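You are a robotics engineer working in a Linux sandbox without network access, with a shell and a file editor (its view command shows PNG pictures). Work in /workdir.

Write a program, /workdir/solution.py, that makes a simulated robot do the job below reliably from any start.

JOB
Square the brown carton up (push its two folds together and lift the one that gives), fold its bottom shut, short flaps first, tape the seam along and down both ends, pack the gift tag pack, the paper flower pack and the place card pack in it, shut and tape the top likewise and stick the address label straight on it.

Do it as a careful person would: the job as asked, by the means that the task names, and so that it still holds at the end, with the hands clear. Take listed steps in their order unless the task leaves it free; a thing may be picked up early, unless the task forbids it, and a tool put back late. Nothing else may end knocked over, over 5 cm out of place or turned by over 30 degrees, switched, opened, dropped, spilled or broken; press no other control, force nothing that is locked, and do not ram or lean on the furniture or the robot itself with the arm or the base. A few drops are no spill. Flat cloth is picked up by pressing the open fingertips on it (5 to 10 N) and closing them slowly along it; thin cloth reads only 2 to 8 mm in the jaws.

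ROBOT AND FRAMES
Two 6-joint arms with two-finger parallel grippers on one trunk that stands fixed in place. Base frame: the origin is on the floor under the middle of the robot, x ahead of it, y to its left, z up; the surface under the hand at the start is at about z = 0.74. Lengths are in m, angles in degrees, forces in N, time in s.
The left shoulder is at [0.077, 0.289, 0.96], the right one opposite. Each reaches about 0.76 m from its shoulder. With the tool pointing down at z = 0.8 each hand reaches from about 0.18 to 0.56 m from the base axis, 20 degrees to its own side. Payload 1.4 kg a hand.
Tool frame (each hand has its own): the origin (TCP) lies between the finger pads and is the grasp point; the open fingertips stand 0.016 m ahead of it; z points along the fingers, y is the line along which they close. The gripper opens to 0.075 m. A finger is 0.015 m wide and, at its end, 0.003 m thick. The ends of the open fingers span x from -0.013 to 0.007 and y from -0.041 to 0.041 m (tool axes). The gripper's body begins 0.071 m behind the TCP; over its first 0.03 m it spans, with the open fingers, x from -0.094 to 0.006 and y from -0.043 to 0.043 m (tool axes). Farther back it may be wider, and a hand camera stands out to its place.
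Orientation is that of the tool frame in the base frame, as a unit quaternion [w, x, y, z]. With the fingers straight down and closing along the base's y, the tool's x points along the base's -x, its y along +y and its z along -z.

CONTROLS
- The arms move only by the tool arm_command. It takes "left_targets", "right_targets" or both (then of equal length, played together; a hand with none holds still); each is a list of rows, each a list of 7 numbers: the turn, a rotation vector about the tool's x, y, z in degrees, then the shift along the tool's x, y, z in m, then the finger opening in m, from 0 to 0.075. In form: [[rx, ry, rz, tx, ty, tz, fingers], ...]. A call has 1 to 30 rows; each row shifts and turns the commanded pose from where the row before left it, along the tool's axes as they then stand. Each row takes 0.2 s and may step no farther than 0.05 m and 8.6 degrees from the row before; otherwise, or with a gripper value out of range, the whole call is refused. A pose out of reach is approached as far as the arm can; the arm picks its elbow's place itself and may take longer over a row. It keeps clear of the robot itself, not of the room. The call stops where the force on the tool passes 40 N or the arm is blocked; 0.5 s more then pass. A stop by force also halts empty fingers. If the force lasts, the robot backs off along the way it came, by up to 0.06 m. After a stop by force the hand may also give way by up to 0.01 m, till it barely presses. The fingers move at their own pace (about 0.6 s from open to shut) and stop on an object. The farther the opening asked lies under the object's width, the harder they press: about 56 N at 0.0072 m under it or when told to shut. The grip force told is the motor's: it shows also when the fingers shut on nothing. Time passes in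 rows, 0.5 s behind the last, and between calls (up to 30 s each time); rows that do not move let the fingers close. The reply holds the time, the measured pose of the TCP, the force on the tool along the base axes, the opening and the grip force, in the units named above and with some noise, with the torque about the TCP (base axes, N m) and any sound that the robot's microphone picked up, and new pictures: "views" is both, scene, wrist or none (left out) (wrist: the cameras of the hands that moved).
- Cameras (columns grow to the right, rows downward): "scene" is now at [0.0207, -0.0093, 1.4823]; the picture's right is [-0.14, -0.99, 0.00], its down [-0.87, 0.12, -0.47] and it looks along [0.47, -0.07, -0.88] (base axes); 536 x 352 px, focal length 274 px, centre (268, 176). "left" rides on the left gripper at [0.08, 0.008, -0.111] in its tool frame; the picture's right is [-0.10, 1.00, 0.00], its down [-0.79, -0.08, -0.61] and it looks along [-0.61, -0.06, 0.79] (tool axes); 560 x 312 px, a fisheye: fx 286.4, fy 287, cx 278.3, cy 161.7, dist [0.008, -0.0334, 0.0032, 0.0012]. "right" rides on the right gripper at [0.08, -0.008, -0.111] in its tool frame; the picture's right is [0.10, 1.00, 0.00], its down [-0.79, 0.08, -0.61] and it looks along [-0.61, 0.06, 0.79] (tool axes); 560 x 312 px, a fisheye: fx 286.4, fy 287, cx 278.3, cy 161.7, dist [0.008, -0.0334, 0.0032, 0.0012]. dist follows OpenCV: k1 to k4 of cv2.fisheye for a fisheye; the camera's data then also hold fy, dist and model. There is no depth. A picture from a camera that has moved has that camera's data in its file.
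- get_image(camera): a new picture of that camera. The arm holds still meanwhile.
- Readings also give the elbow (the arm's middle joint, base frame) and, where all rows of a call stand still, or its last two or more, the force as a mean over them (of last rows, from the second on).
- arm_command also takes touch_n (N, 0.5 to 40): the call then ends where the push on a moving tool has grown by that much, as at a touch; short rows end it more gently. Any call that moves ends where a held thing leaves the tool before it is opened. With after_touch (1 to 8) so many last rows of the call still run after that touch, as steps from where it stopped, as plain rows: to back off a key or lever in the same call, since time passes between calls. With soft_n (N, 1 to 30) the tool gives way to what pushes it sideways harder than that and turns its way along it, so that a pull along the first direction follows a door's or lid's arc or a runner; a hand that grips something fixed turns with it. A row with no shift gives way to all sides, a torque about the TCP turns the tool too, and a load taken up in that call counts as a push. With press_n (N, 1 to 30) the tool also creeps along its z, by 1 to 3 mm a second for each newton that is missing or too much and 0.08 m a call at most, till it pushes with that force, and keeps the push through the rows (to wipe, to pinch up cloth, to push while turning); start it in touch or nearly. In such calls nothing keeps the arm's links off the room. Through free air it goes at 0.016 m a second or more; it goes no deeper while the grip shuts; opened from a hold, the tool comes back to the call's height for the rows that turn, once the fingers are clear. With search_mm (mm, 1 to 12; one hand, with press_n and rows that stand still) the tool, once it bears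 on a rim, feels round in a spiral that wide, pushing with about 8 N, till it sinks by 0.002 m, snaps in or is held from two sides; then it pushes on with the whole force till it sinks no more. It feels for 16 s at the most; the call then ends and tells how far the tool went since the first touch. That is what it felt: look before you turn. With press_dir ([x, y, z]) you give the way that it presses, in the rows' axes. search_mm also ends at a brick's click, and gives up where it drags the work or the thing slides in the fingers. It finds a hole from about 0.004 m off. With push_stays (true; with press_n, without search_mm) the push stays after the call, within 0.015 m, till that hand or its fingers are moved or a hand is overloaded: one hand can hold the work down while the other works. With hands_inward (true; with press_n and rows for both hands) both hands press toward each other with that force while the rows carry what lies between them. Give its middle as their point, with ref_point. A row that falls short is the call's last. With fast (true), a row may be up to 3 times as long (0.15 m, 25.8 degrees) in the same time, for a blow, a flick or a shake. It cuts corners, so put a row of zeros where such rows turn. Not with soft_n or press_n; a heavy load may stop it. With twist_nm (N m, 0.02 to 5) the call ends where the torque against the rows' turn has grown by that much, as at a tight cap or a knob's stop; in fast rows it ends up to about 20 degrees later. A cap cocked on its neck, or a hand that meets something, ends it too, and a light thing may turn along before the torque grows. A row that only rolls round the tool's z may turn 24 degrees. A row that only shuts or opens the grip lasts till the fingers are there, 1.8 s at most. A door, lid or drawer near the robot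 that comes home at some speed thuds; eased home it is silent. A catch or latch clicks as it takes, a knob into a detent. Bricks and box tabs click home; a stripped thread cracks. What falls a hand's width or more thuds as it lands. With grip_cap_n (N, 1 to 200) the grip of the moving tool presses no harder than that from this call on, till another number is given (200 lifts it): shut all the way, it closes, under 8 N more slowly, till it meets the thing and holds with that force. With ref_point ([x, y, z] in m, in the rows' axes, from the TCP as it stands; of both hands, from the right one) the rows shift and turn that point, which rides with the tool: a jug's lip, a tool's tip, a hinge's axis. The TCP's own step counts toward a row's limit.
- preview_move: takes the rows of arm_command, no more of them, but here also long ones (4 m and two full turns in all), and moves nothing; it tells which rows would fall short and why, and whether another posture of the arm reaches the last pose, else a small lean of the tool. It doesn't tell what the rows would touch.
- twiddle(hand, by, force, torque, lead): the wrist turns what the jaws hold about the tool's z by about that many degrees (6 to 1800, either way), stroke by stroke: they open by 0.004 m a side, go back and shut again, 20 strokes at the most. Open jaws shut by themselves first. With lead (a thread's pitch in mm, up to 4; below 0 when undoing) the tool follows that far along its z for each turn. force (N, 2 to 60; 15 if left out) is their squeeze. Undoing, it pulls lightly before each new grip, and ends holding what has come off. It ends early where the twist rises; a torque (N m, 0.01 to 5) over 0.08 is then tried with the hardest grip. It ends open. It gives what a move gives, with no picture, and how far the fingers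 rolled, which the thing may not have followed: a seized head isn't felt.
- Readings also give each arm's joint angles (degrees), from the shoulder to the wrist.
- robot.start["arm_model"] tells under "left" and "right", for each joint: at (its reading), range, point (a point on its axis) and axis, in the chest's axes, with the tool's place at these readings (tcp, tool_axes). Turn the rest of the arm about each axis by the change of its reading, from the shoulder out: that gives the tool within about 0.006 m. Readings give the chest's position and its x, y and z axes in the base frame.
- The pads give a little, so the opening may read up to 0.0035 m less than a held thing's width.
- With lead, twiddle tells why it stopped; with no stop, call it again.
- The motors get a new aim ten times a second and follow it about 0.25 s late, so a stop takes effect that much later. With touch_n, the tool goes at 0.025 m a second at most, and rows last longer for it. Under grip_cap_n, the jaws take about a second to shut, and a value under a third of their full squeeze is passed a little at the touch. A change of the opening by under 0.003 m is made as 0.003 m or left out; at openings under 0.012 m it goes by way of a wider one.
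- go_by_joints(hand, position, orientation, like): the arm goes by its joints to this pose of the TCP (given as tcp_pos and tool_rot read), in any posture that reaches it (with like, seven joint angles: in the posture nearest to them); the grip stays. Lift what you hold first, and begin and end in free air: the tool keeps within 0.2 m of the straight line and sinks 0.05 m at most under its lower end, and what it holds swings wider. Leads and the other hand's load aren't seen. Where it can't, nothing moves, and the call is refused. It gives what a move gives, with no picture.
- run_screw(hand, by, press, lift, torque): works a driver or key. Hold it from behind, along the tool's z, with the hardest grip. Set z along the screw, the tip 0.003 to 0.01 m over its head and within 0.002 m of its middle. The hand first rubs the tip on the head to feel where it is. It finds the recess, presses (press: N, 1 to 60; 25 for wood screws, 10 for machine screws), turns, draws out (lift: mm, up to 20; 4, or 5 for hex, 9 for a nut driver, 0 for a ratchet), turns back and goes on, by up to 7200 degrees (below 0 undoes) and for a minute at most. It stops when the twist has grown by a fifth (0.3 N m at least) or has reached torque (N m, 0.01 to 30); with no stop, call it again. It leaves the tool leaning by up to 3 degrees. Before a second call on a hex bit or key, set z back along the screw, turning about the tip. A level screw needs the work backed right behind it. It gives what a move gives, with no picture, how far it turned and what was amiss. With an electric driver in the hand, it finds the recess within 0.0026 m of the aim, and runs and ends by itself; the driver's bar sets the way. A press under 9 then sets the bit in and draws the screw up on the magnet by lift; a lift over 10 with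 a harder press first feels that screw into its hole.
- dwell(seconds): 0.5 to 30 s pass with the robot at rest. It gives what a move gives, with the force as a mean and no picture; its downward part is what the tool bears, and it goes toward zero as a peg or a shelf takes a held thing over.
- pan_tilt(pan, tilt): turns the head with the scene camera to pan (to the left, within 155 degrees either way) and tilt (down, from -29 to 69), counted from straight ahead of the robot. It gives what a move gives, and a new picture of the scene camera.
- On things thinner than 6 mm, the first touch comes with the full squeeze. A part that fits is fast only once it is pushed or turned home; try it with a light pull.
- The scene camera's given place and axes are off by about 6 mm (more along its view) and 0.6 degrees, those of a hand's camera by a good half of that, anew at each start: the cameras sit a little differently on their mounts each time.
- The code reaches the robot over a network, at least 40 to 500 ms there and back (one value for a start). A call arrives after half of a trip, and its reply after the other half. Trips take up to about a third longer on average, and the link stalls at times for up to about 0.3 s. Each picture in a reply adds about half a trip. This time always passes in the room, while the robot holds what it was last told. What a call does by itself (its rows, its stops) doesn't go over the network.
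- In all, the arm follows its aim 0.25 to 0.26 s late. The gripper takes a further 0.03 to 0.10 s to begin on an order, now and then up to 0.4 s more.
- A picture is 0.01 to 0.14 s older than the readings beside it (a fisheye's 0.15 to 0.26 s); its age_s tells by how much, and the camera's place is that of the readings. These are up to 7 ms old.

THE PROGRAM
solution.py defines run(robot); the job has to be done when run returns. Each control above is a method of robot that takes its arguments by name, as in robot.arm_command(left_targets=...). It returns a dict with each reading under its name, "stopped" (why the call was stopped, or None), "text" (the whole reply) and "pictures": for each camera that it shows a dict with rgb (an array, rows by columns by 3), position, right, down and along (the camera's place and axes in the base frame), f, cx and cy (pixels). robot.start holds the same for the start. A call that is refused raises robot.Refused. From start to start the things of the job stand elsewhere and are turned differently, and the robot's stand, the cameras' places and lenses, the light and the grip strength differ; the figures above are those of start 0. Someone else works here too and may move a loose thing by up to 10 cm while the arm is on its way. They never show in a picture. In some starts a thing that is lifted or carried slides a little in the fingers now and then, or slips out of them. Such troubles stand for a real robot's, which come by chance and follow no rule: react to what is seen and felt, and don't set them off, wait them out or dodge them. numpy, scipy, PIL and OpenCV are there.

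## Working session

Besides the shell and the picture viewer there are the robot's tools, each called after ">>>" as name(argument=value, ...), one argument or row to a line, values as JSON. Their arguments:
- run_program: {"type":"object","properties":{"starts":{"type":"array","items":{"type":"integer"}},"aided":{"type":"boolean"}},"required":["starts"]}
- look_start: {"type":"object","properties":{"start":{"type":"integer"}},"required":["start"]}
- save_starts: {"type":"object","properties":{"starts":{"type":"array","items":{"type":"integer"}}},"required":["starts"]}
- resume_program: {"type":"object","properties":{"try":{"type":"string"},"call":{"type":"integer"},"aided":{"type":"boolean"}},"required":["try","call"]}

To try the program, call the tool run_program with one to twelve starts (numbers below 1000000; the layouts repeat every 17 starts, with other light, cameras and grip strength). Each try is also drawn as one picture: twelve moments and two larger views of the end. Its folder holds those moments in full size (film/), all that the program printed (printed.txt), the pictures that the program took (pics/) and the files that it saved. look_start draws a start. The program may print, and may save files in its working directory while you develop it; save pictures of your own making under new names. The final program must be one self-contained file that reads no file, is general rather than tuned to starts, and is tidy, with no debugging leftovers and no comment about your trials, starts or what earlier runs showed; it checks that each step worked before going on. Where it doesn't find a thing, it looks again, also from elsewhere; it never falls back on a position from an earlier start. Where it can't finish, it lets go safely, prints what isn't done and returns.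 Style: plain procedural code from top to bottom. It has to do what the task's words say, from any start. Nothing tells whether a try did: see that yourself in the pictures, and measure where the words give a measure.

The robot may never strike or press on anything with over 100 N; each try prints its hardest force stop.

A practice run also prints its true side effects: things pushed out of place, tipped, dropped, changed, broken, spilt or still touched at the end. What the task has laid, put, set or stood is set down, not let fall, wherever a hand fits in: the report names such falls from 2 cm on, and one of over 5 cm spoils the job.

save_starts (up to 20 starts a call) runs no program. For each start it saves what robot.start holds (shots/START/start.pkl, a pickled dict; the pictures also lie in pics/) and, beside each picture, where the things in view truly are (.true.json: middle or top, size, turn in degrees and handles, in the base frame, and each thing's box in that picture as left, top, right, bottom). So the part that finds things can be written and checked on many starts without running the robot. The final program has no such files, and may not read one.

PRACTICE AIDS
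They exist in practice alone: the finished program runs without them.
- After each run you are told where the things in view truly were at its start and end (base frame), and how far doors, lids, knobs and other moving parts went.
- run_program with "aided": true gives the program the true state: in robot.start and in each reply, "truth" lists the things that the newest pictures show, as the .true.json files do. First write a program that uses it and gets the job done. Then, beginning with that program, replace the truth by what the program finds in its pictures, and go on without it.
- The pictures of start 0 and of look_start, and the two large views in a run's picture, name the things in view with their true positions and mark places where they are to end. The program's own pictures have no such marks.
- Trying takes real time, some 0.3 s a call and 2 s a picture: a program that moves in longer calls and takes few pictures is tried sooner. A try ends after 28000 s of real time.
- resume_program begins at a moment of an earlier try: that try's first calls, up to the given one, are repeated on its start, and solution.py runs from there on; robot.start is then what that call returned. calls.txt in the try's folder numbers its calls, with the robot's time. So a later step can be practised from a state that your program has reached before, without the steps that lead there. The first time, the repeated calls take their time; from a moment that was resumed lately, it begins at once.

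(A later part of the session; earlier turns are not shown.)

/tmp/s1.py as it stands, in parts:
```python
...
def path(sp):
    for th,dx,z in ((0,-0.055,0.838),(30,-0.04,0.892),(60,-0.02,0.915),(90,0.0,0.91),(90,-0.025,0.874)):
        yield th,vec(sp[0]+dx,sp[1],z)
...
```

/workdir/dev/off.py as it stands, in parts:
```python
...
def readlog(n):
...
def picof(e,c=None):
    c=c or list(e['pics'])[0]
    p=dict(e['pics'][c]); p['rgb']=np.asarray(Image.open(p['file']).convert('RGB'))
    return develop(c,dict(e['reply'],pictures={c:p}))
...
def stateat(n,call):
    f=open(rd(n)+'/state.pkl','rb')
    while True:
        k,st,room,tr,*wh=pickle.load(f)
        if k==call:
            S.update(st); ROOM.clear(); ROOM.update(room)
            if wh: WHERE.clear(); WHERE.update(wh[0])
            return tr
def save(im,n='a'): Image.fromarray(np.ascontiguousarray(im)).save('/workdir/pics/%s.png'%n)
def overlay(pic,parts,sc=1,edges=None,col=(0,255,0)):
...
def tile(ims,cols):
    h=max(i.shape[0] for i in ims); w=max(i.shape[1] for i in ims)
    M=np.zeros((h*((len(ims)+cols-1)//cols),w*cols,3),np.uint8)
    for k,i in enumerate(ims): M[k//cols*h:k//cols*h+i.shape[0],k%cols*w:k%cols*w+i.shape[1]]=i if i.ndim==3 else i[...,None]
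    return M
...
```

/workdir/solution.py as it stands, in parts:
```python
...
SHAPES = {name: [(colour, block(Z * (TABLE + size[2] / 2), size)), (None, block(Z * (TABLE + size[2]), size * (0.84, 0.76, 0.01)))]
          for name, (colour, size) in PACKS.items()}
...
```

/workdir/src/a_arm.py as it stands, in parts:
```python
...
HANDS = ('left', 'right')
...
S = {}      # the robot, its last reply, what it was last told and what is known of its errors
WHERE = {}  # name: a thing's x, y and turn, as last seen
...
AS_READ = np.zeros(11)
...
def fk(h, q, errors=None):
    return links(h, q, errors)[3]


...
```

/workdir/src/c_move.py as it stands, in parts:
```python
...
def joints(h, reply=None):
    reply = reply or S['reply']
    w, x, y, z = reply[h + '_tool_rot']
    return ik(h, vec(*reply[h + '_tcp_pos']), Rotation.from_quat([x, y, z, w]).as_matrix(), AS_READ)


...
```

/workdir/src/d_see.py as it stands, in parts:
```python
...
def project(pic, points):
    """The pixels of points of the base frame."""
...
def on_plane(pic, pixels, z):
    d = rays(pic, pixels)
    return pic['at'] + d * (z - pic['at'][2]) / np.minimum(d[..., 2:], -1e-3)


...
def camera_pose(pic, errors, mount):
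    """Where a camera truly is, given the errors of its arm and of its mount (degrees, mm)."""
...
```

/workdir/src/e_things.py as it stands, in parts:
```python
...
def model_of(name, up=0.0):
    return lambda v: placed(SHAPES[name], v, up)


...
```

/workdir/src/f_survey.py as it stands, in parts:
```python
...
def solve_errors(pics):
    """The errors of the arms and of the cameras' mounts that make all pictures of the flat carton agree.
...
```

```bash
cd /workdir; cat > /tmp/c2.py <<'EOF'
exec(open('/workdir/dev/off.py').read())
class Rb: pass
r='077_start40'
L=readlog(r); sc=[e for e in L if 'scene' in e['pics'] and any(t.startswith('get_ready') for t in e['tags']) and not any(t.startswith('survey_all') for t in e['tags'])]
k=sc[0]['n']; a=[e['n'] for e in L if 'scene' in e['pics'] and e['n']<k][-1]
S['robot']=Rb(); stateat(r,0); q0=dict(S['told']); stateat(r,k-1)
st={}
for h in HANDS:
    p,R=fk(h,q0[h],AS_READ); x,y,z,w=Rotation.from_matrix(R).as_quat(); st[h+'_tcp_pos']=p; st[h+'_tool_rot']=[w,x,y,z]
S['robot'].start=st
pics=[picof(e) for e in L if a<e['n']<=k and e['pics']]
_fit=fit; log=[]
def fit(*a):
    v,s=_fit(*a); log.append('%.2f'%s+str((np.r_[v[:2]-WHERE['flat carton'][:2],v[3]]*1000).round().astype(int))); return v,s
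solve_errors(pics)
for i in range(0,len(log),13): print(' '.join(log[i:i+7]))
print(S['errors']['left'])
stateat(r,sc[2]['n']+1); print(S['errors']['left'])
ims=[]
for p in pics[:6]:
    p=dict(p,**camera_pose(p,S['errors'],S['mount'][p['camera']])); ims.append(overlay(p,model_of('flat carton')(WHERE['flat carton'])))
save(tile(ims,3))
EOF
python3 /tmp/c2.py
```

```text
0.92[  0 -12  24] 0.19[ 15 -71  -2] 0.50[ -4 -18  23] 0.86[-10 -20  25] 0.32[ 10 -55  -2] 0.77[-22  -4   9] 0.79[-4  3  0]
0.92[-6 12  8] 0.76[ 1 11 12] 0.81[ 3 11  8] 0.86[-5  1 16] 0.31[  6 -48  -3] 0.80[-13  11  -2] 0.76[-6  4  0]
0.92[-7  7  2] 0.78[-3  6  4] 0.77[-2  8  3] 0.86[-6  1  7] 0.30[  8 -40  -8] 0.81[-19  12 -11] 0.76[-6  5  0]
[-0.3373  1.2342 -0.0437  3.5585 -0.4848 -2.6753 13.4172  2.2735  0.1167  0.0875 -0.7722]
[ 0.1417  1.1748  0.1754  3.304   0.009  -0.9139 12.3931  5.8621 -0.4157  0.1652 -0.5894]
```

View /workdir/pics/a.png

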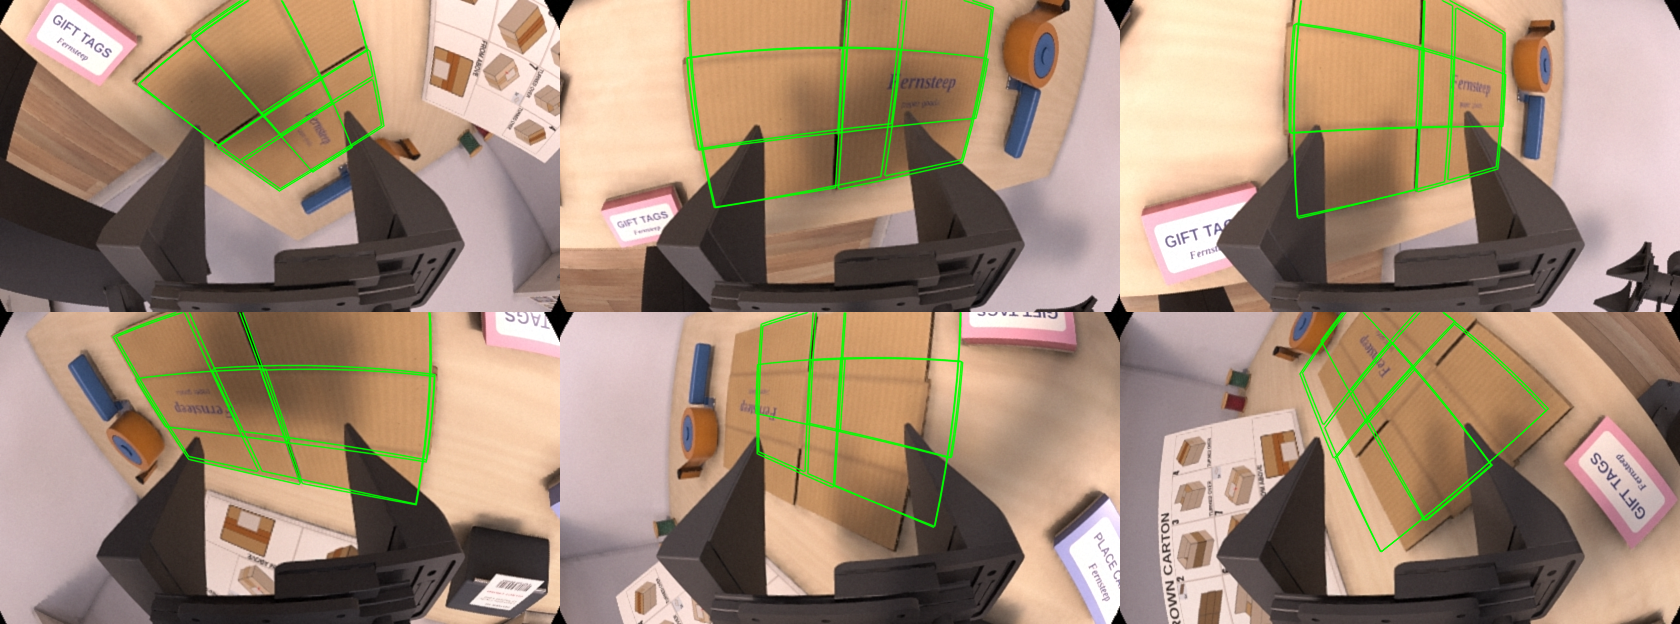

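```bash
cd /workdir; cat > /tmp/c3.py <<'EOF'
exec(open('/workdir/dev/off.py').read())
L=readlog('077_start40')
for e in L[:24]:
    r=e['reply']; 
    print(e['n'],e['name'],round(r['t'],1),joints('left',r).round(1),r['left_joint angles'],np.round(r['left_ft_force']), [ (c,p.get('age_s'),os.path.basename(p['file'])) for c,p in e['pics'].items()], [l for l in r['text'].split('\n') if 'reach' in l or 'short' in l][:1])
EOF
python3 /tmp/c3.py
```

```text
1 arm_command 2.4 [-69.6   6.   93.7  80.4  90.1   0.1] [-69.5, 6.0, 0.0, 93.7, 80.4, 90.1, 0.1] [-0.  0. -0.] [] []
2 pan_tilt 3.7 [-69.5   6.   93.6  80.5  90.1   0.1] [-69.5, 5.9, 0.0, 93.7, 80.4, 90.1, 0.1] [0. 1. 0.] [('scene', 0.036, '002_scene.png')] []
3 arm_command 11.0 [ 51.3  31.2  80.3  35.1  84.5 -54.2] [51.3, 31.2, 0.0, 80.5, 34.9, 84.5, -54.2] [-3.  4. -0.] [] []
4 arm_command 11.8 [ 51.4  31.2  80.3  35.1  84.6 -54.2] [51.4, 31.2, 0.0, 80.3, 35.0, 84.5, -54.2] [-2.  1. -0.] [] []
5 get_image 11.8 [ 51.4  31.2  80.3  35.1  84.6 -54.2] [51.4, 31.2, 0.0, 80.3, 35.0, 84.5, -54.2] [-2.  1. -0.] [('left', 0.187, '006_left.png')] []
6 arm_command 14.2 [  54.5   59.3   37.    55.6   85.6 -108. ] [54.5, 59.6, 0.0, 36.4, 56.0, 85.6, -107.9] [-5.  6. -2.] [] []
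7 arm_command 15.1 [  54.5   59.3   36.9   55.7   85.6 -107.9] [54.5, 59.6, 0.0, 36.4, 56.0, 85.6, -107.8] [-3.  4. -2.] [] []
8 get_image 15.1 [  54.5   59.3   36.9   55.7   85.6 -107.9] [54.5, 59.6, 0.0, 36.4, 56.0, 85.6, -107.8] [-3.  4. -2.] [('left', 0.207, '009_left.png')] []
9 arm_command 16.6 [ 60.7  27.4 118.6 -19.5  99.3 -97.9] [60.6, 27.4, 0.0, 118.6, -19.5, 99.2, -98.0] [ 1. -3. -1.] [] []
10 arm_command 17.5 [ 60.4  27.4 119.3 -19.9  98.8 -98.1] [60.5, 27.5, 0.0, 119.2, -19.9, 98.8, -98.0] [ 0. -2. -1.] [] []
11 get_image 17.5 [ 60.4  27.4 119.3 -19.9  98.8 -98.1] [60.5, 27.5, 0.0, 119.2, -19.9, 98.8, -98.0] [ 0. -2. -1.] [('left', 0.204, '013_left.png')] []
12 arm_command 22.6 [52.7 45.  71.  28.6 82.5 53.6] [52.6, 45.1, 0.0, 71.0, 28.6, 82.4, 53.6] [-5.  6.  0.] [] []
13 arm_command 23.4 [52.6 45.  70.9 28.7 82.3 53.5] [52.6, 45.0, 0.0, 70.9, 28.6, 82.4, 53.6] [-2.  2. -0.] [] []
14 get_image 23.4 [52.6 45.  70.9 28.7 82.3 53.5] [52.6, 45.0, 0.0, 70.9, 28.6, 82.4, 53.6] [-2.  2. -0.] [('left', 0.191, '017_left.png')] []
15 arm_command 25.2 [30.  69.1 30.3 64.6 39.  42. ] [30.0, 69.3, 0.0, 29.9, 64.9, 39.0, 41.9] [-6.  2.  1.] [] []
16 arm_command 26.1 [29.9 69.  30.5 64.6 39.  42.1] [29.9, 69.2, 0.0, 30.3, 64.8, 39.0, 42.0] [-7.  3.  2.] [] []
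17 get_image 26.1 [29.9 69.  30.5 64.6 39.  42.1] [29.9, 69.2, 0.0, 30.3, 64.8, 39.0, 42.0] [-7.  3.  2.] [('left', 0.208, '020_left.png')] []
18 arm_command 28.1 [ 34.5  32.1 113.2 -12.8  48.1 102.8] [34.5, 32.2, 0.0, 113.1, -12.8, 48.0, 102.9] [ 3. -1. -1.] [] []
19 arm_command 28.9 [ 34.5  32.  113.1 -13.   48.  102.8] [34.5, 32.1, 0.0, 113.1, -13.0, 48.0, 102.9] [ 4. -1. -2.] [] []
20 get_image 28.9 [ 34.5  32.  113.1 -13.   48.  102.8] [34.5, 32.1, 0.0, 113.1, -13.0, 48.0, 102.9] [ 4. -1. -2.] [('left', 0.191, '024_left.png')] []
21 arm_command 33.7 [-69.5   6.3  94.2  79.5  90.    0.6] [-69.5, 6.3, 0.0, 94.3, 79.4, 90.0, 0.6] [1. 2. 1.] [] []
22 arm_command 37.9 [-69.4   6.3  94.2  79.5  90.    0.6] [-69.5, 6.3, 0.0, 94.3, 79.4, 90.0, 0.7] [0. 0. 0.] [] []
23 arm_command 38.7 [-69.4   6.3  94.2  79.5  90.    0.6] [-69.5, 6.3, 0.0, 94.3, 79.4, 90.0, 0.7] [ 1.  1. -1.] [] []
24 get_image 38.7 [-69.4   6.3  94.2  79.5  90.    0.6] [-69.5, 6.3, 0.0, 94.3, 79.4, 90.0, 0.7] [ 1.  1. -1.] [('right', 0.241, '029_right.png')] []
```

```bash
cd /workdir; cat > /tmp/c3.py <<'EOF'
exec(open('/workdir/dev/off.py').read())
import sys
r=sys.argv[1]
L=readlog(r); sc=[e for e in L if 'scene' in e['pics'] and any(t.startswith('get_ready') for t in e['tags']) and not any(t.startswith('survey_all') for t in e['tags'])]
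stateat(r,sc[-1]['n']+1); v=WHERE['flat carton']; C=np.vstack([c for _, c in SHAPES['flat carton']])
for e in L:
    if e['n']<sc[-1]['n'] and e['pics'] and 'scene' not in e['pics'] and (len(sys.argv)<3 or sys.argv[2] in e['pics']):
        pic=picof(e); h=pic['camera']
        def model(d):
            at=camera_pose(pic,{h:S['errors'][h]+np.r_[d,np.zeros(5)]},S['mount'][h])
            return [(c,(k-at['at'])@at['axes']@pic['axes'].T+pic['at']) for c,k in model_of('flat carton')(v)]
        best=max((fit([pic],model,np.r_[0,0,0,0,g,0.],np.r_[0.3,0.3,0.3,3,3,3],(24,16,12,8,5,3,3)) for g in (0,-6,6)),key=lambda f:f[1])
        print(e['n'],h[0],pic['joints'][h].round().astype(int),best[0].round(1),round(best[1],2))
EOF
python3 /tmp/c3.py 077_start40 left
```

```text
5 l [ 51  31  80  35  85 -54] [ 0.1  0.3  0.1 -1.4 -0.3  0.6] 0.58
8 l [  54   59   37   56   86 -108] [ 0.1  0.4  0.2 -0.8 -0.2  0.4] 0.81
11 l [ 60  27 119 -20  99 -98] [ 0.1  0.1 -0.1 -0.4 -0.4 -3.2] 0.44
14 l [53 45 71 29 82 54] [ 0.1  0.5  0.1 -1.3  0.8 -0.3] 0.66
17 l [30 69 31 65 39 42] [-0.   0.   0.   1.2  6.1  2.2] 0.25
20 l [ 35  32 113 -13  48 103] [-0.  -0.1 -0.1 -3.1  1.  -2.1] 0.5
45 l [ 51  31  80  36  85 -54] [ 0.   0.3  0.1 -1.4 -0.7 -0.8] 0.61
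48 l [ 63  57  48  44 102  -8] [-0.2  0.2  0.1 -0.7  0.2 -0.7] 0.66
51 l [53 45 71 29 82 53] [ 0.1  0.6  0.2 -1.2  0.9 -0.2] 0.63
54 l [ 69  23 104  11 105  86] [-0.  -0.  -0.   0.7  0.2 -0.4] 0.57
57 l [ 34  32 113 -13  48 103] [ 0.5  0.3 -0.1 -0.4  1.2 -0.5] 0.83
60 l [30 69 31 64 39 42] [0.2 0.1 0.1 4.9 2.3 0.7] 0.46
63 l [  54   61   34   58   85 -108] [ 0.1  0.4  0.2 -0.8 -0.6  0.2] 0.81
66 l [ 61  27 120 -20  99 -98] [ 0.   0.1 -0.1 -0.4 -0.2 -3.1] 0.42
97 l [31 44 83 22 42 49] [ 0.1 -0.  -0.1 -0.8  0.7  1.2] 0.69
100 l [53 45 72 28 82 54] [ 0.1  0.5  0.1 -1.2  1.  -0. ] 0.64
103 l [ 69  22 105  11 105  87] [-0.  -0.  -0.   0.7 -0.  -0.6] 0.54
106 l [ 34  32 114 -14  48 102] [ 0.5  0.3 -0.1 -0.5  1.1 -0.4] 0.8
109 l [ 42  60  45  47  60 110] [-0.   0.3  0.1 -0.2  0.3 -0.9] 0.86
112 l [30 68 32 63 39 43] [-0.  -0.  -0.   0.1  0.3  0.1] 0.88
115 l [ 63  58  46  45 102  -8] [-0.2  0.2  0.1 -0.7  0.4 -0.4] 0.61
118 l [ 52  31  80  36  85 -54] [ 0.   0.3  0.1 -1.4 -0.4 -0.8] 0.62
121 l [  54   60   35   57   85 -108] [ 0.1  0.3  0.2 -0.7 -0.3  0.3] 0.77
124 l [ 60  27 119 -20  99 -98] [ 0.   0.1 -0.1 -0.4 -0.  -3.1] 0.45
```

```bash
cd /workdir; cat > /tmp/c4.py <<'EOF'
exec(open('/workdir/dev/off.py').read())
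r='077_start40'
L=readlog(r); sc=[e for e in L if 'scene' in e['pics'] and any(t.startswith('get_ready') for t in e['tags']) and not any(t.startswith('survey_all') for t in e['tags'])]
stateat(r,sc[-1]['n']+1); ims=[]
for n in (17,60,112,20,57,106):
    e=L[n-1]; p=picof(e); ims.append(overlay(p,model_of('flat carton')(WHERE['flat carton']))); print(n,e['reply']['left_joint angles'],e['reply']['left_ft_torque'],p['position'],p['age_s'])
save(tile(ims,3))
EOF
python3 /tmp/c4.py
```

```text
17 [29.9, 69.2, 0.0, 30.3, 64.8, 39.0, 42.0] [0.0, -0.04, 0.03] [0.3928 0.0016 0.9997] 0.208
60 [29.9, 69.1, 0.0, 31.2, 64.4, 38.8, 42.3] [0.01, -0.04, 0.04] [0.3925 0.0013 0.9978] 0.206
112 [30.0, 68.4, 0.0, 32.0, 63.3, 39.1, 42.7] [0.0, -0.08, -0.02] [0.3924 0.0002 0.9992] 0.188
20 [34.5, 32.1, 0.0, 113.1, -13.0, 48.0, 102.9] [0.0, 0.01, 0.02] [ 0.3057 -0.0259  1.0095] 0.191
57 [34.5, 31.8, 0.0, 113.2, -13.3, 48.2, 102.7] [0.0, 0.01, 0.0] [ 0.3056 -0.0258  1.011 ] 0.189
106 [34.4, 32.0, 0.0, 113.5, -13.7, 48.1, 102.5] [0.0, 0.01, 0.0] [ 0.3051 -0.0245  1.0085] 0.181
```

View /workdir/pics/a.png

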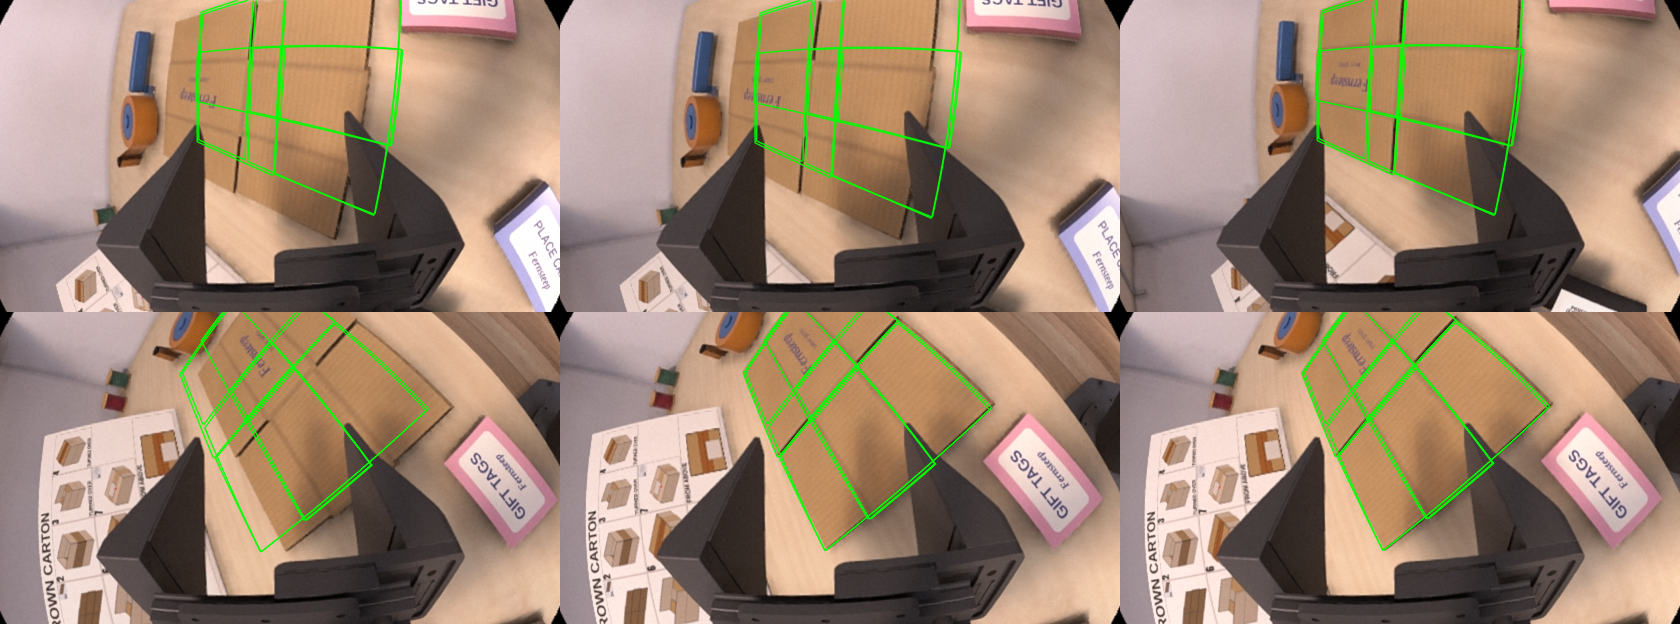

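```bash
cd /workdir; cat > /tmp/c5.py <<'EOF'
exec(open('/workdir/dev/off.py').read())
r='077_start40'
L=readlog(r); sc=[e for e in L if 'scene' in e['pics'] and any(t.startswith('get_ready') for t in e['tags']) and not any(t.startswith('survey_all') for t in e['tags'])]
stateat(r,sc[-1]['n']+1)
sift=cv2.SIFT_create(contrastThreshold=0.01)
for a,b in ((112,17),(112,60),(57,20),(57,106),(5,45),(8,63),(14,51),(11,66)):
    A,B=picof(L[a-1]),picof(L[b-1])
    (ka,da),(kb,db)=[sift.detectAndCompute(cv2.cvtColor(p['rgb'],cv2.COLOR_RGB2GRAY),(p['free']*255).astype(np.uint8)) for p in (A,B)]
    m=[x for x,y in cv2.BFMatcher().knnMatch(da,db,k=2) if x.distance<0.7*y.distance]
    pa=np.array([ka[x.queryIdx].pt for x in m]); pb=np.array([kb[x.trainIdx].pt for x in m])
    ok=(pa[:,1]<250)|(np.abs(pa[:,0]-280)>200); pa,pb=pa[ok],pb[ok]
    P=on_plane(A,pa,0.76); ok=np.linalg.norm(P-A['at'],axis=1)<0.7; P,pb=P[ok],pb[ok]
    def res(d):
        p=dict(B,**camera_pose(B,{'left':S['errors']['left']+np.r_[d,np.zeros(5)]},S['mount']['left']))
        return np.r_[(project(p,P)-pb).ravel(),d*0.05]
    s=least_squares(res,np.zeros(6),loss='soft_l1')
    out=[]
    for j in range(6):
        t=least_squares(lambda u:res(np.eye(6)[j]*u),[0.],loss='soft_l1'); out.append('%.1f(%.1f)'%(t.x[0],np.median(np.abs(t.fun))))
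    print(a,b,len(P),s.x.round(1),np.median(np.abs(s.fun)).round(2),*out)
EOF
python3 /tmp/c5.py
```

```text
112 17 47 [ 1.1 -2.7  5.9  0.8  3.6  0.3] 3.66 1.3(23.0) 4.2(6.9) 5.5(2.6) 5.4(12.5) 5.0(17.2) 3.7(20.2)
112 60 49 [  0.8   6.5 -16.2  15.6   4.   -0.8] 3.46 1.5(23.9) 3.5(7.1) 4.9(1.6) 5.6(8.4) 4.9(21.5) 5.7(20.8)
57 20 142 [-0.1  0.2 -1.8 -1.3 -0.  -0. ] 0.57 0.0(11.8) -2.7(3.2) -2.6(1.0) -4.0(1.4) -0.1(11.8) -0.4(11.8)
57 106 171 [ 0.1 -0.1 -0.4  0.7  0.1 -0. ] 0.37 0.1(0.4) -0.0(0.6) -0.0(0.6) -0.0(0.6) -0.1(0.4) 0.2(0.5)
5 45 213 [ 0.1 -0.1  0.5 -0.5  0.2  0.2] 0.49 -0.0(0.4) 0.0(0.4) 0.0(0.4) 0.0(0.4) 0.1(0.4) -0.0(0.5)
8 63 160 [-0.   1.1 -2.1  1.4 -0.5 -0.1] 0.32 0.2(0.5) -0.0(1.1) 0.0(1.1) 0.1(1.0) -0.3(0.6) 0.1(1.0)
14 51 178 [-0.1  0.3 -0.5  0.5 -0.2  0. ] 0.42 -0.0(0.8) 0.1(0.6) 0.1(0.6) 0.1(0.6) 0.0(0.8) 0.1(0.8)
11 66 102 [-0.2  0.  -0.3  0.3 -0.2  0.1] 0.43 -0.1(0.5) -0.0(0.7) -0.0(0.7) -0.1(0.7) 0.2(0.5) -0.1(0.7)
```

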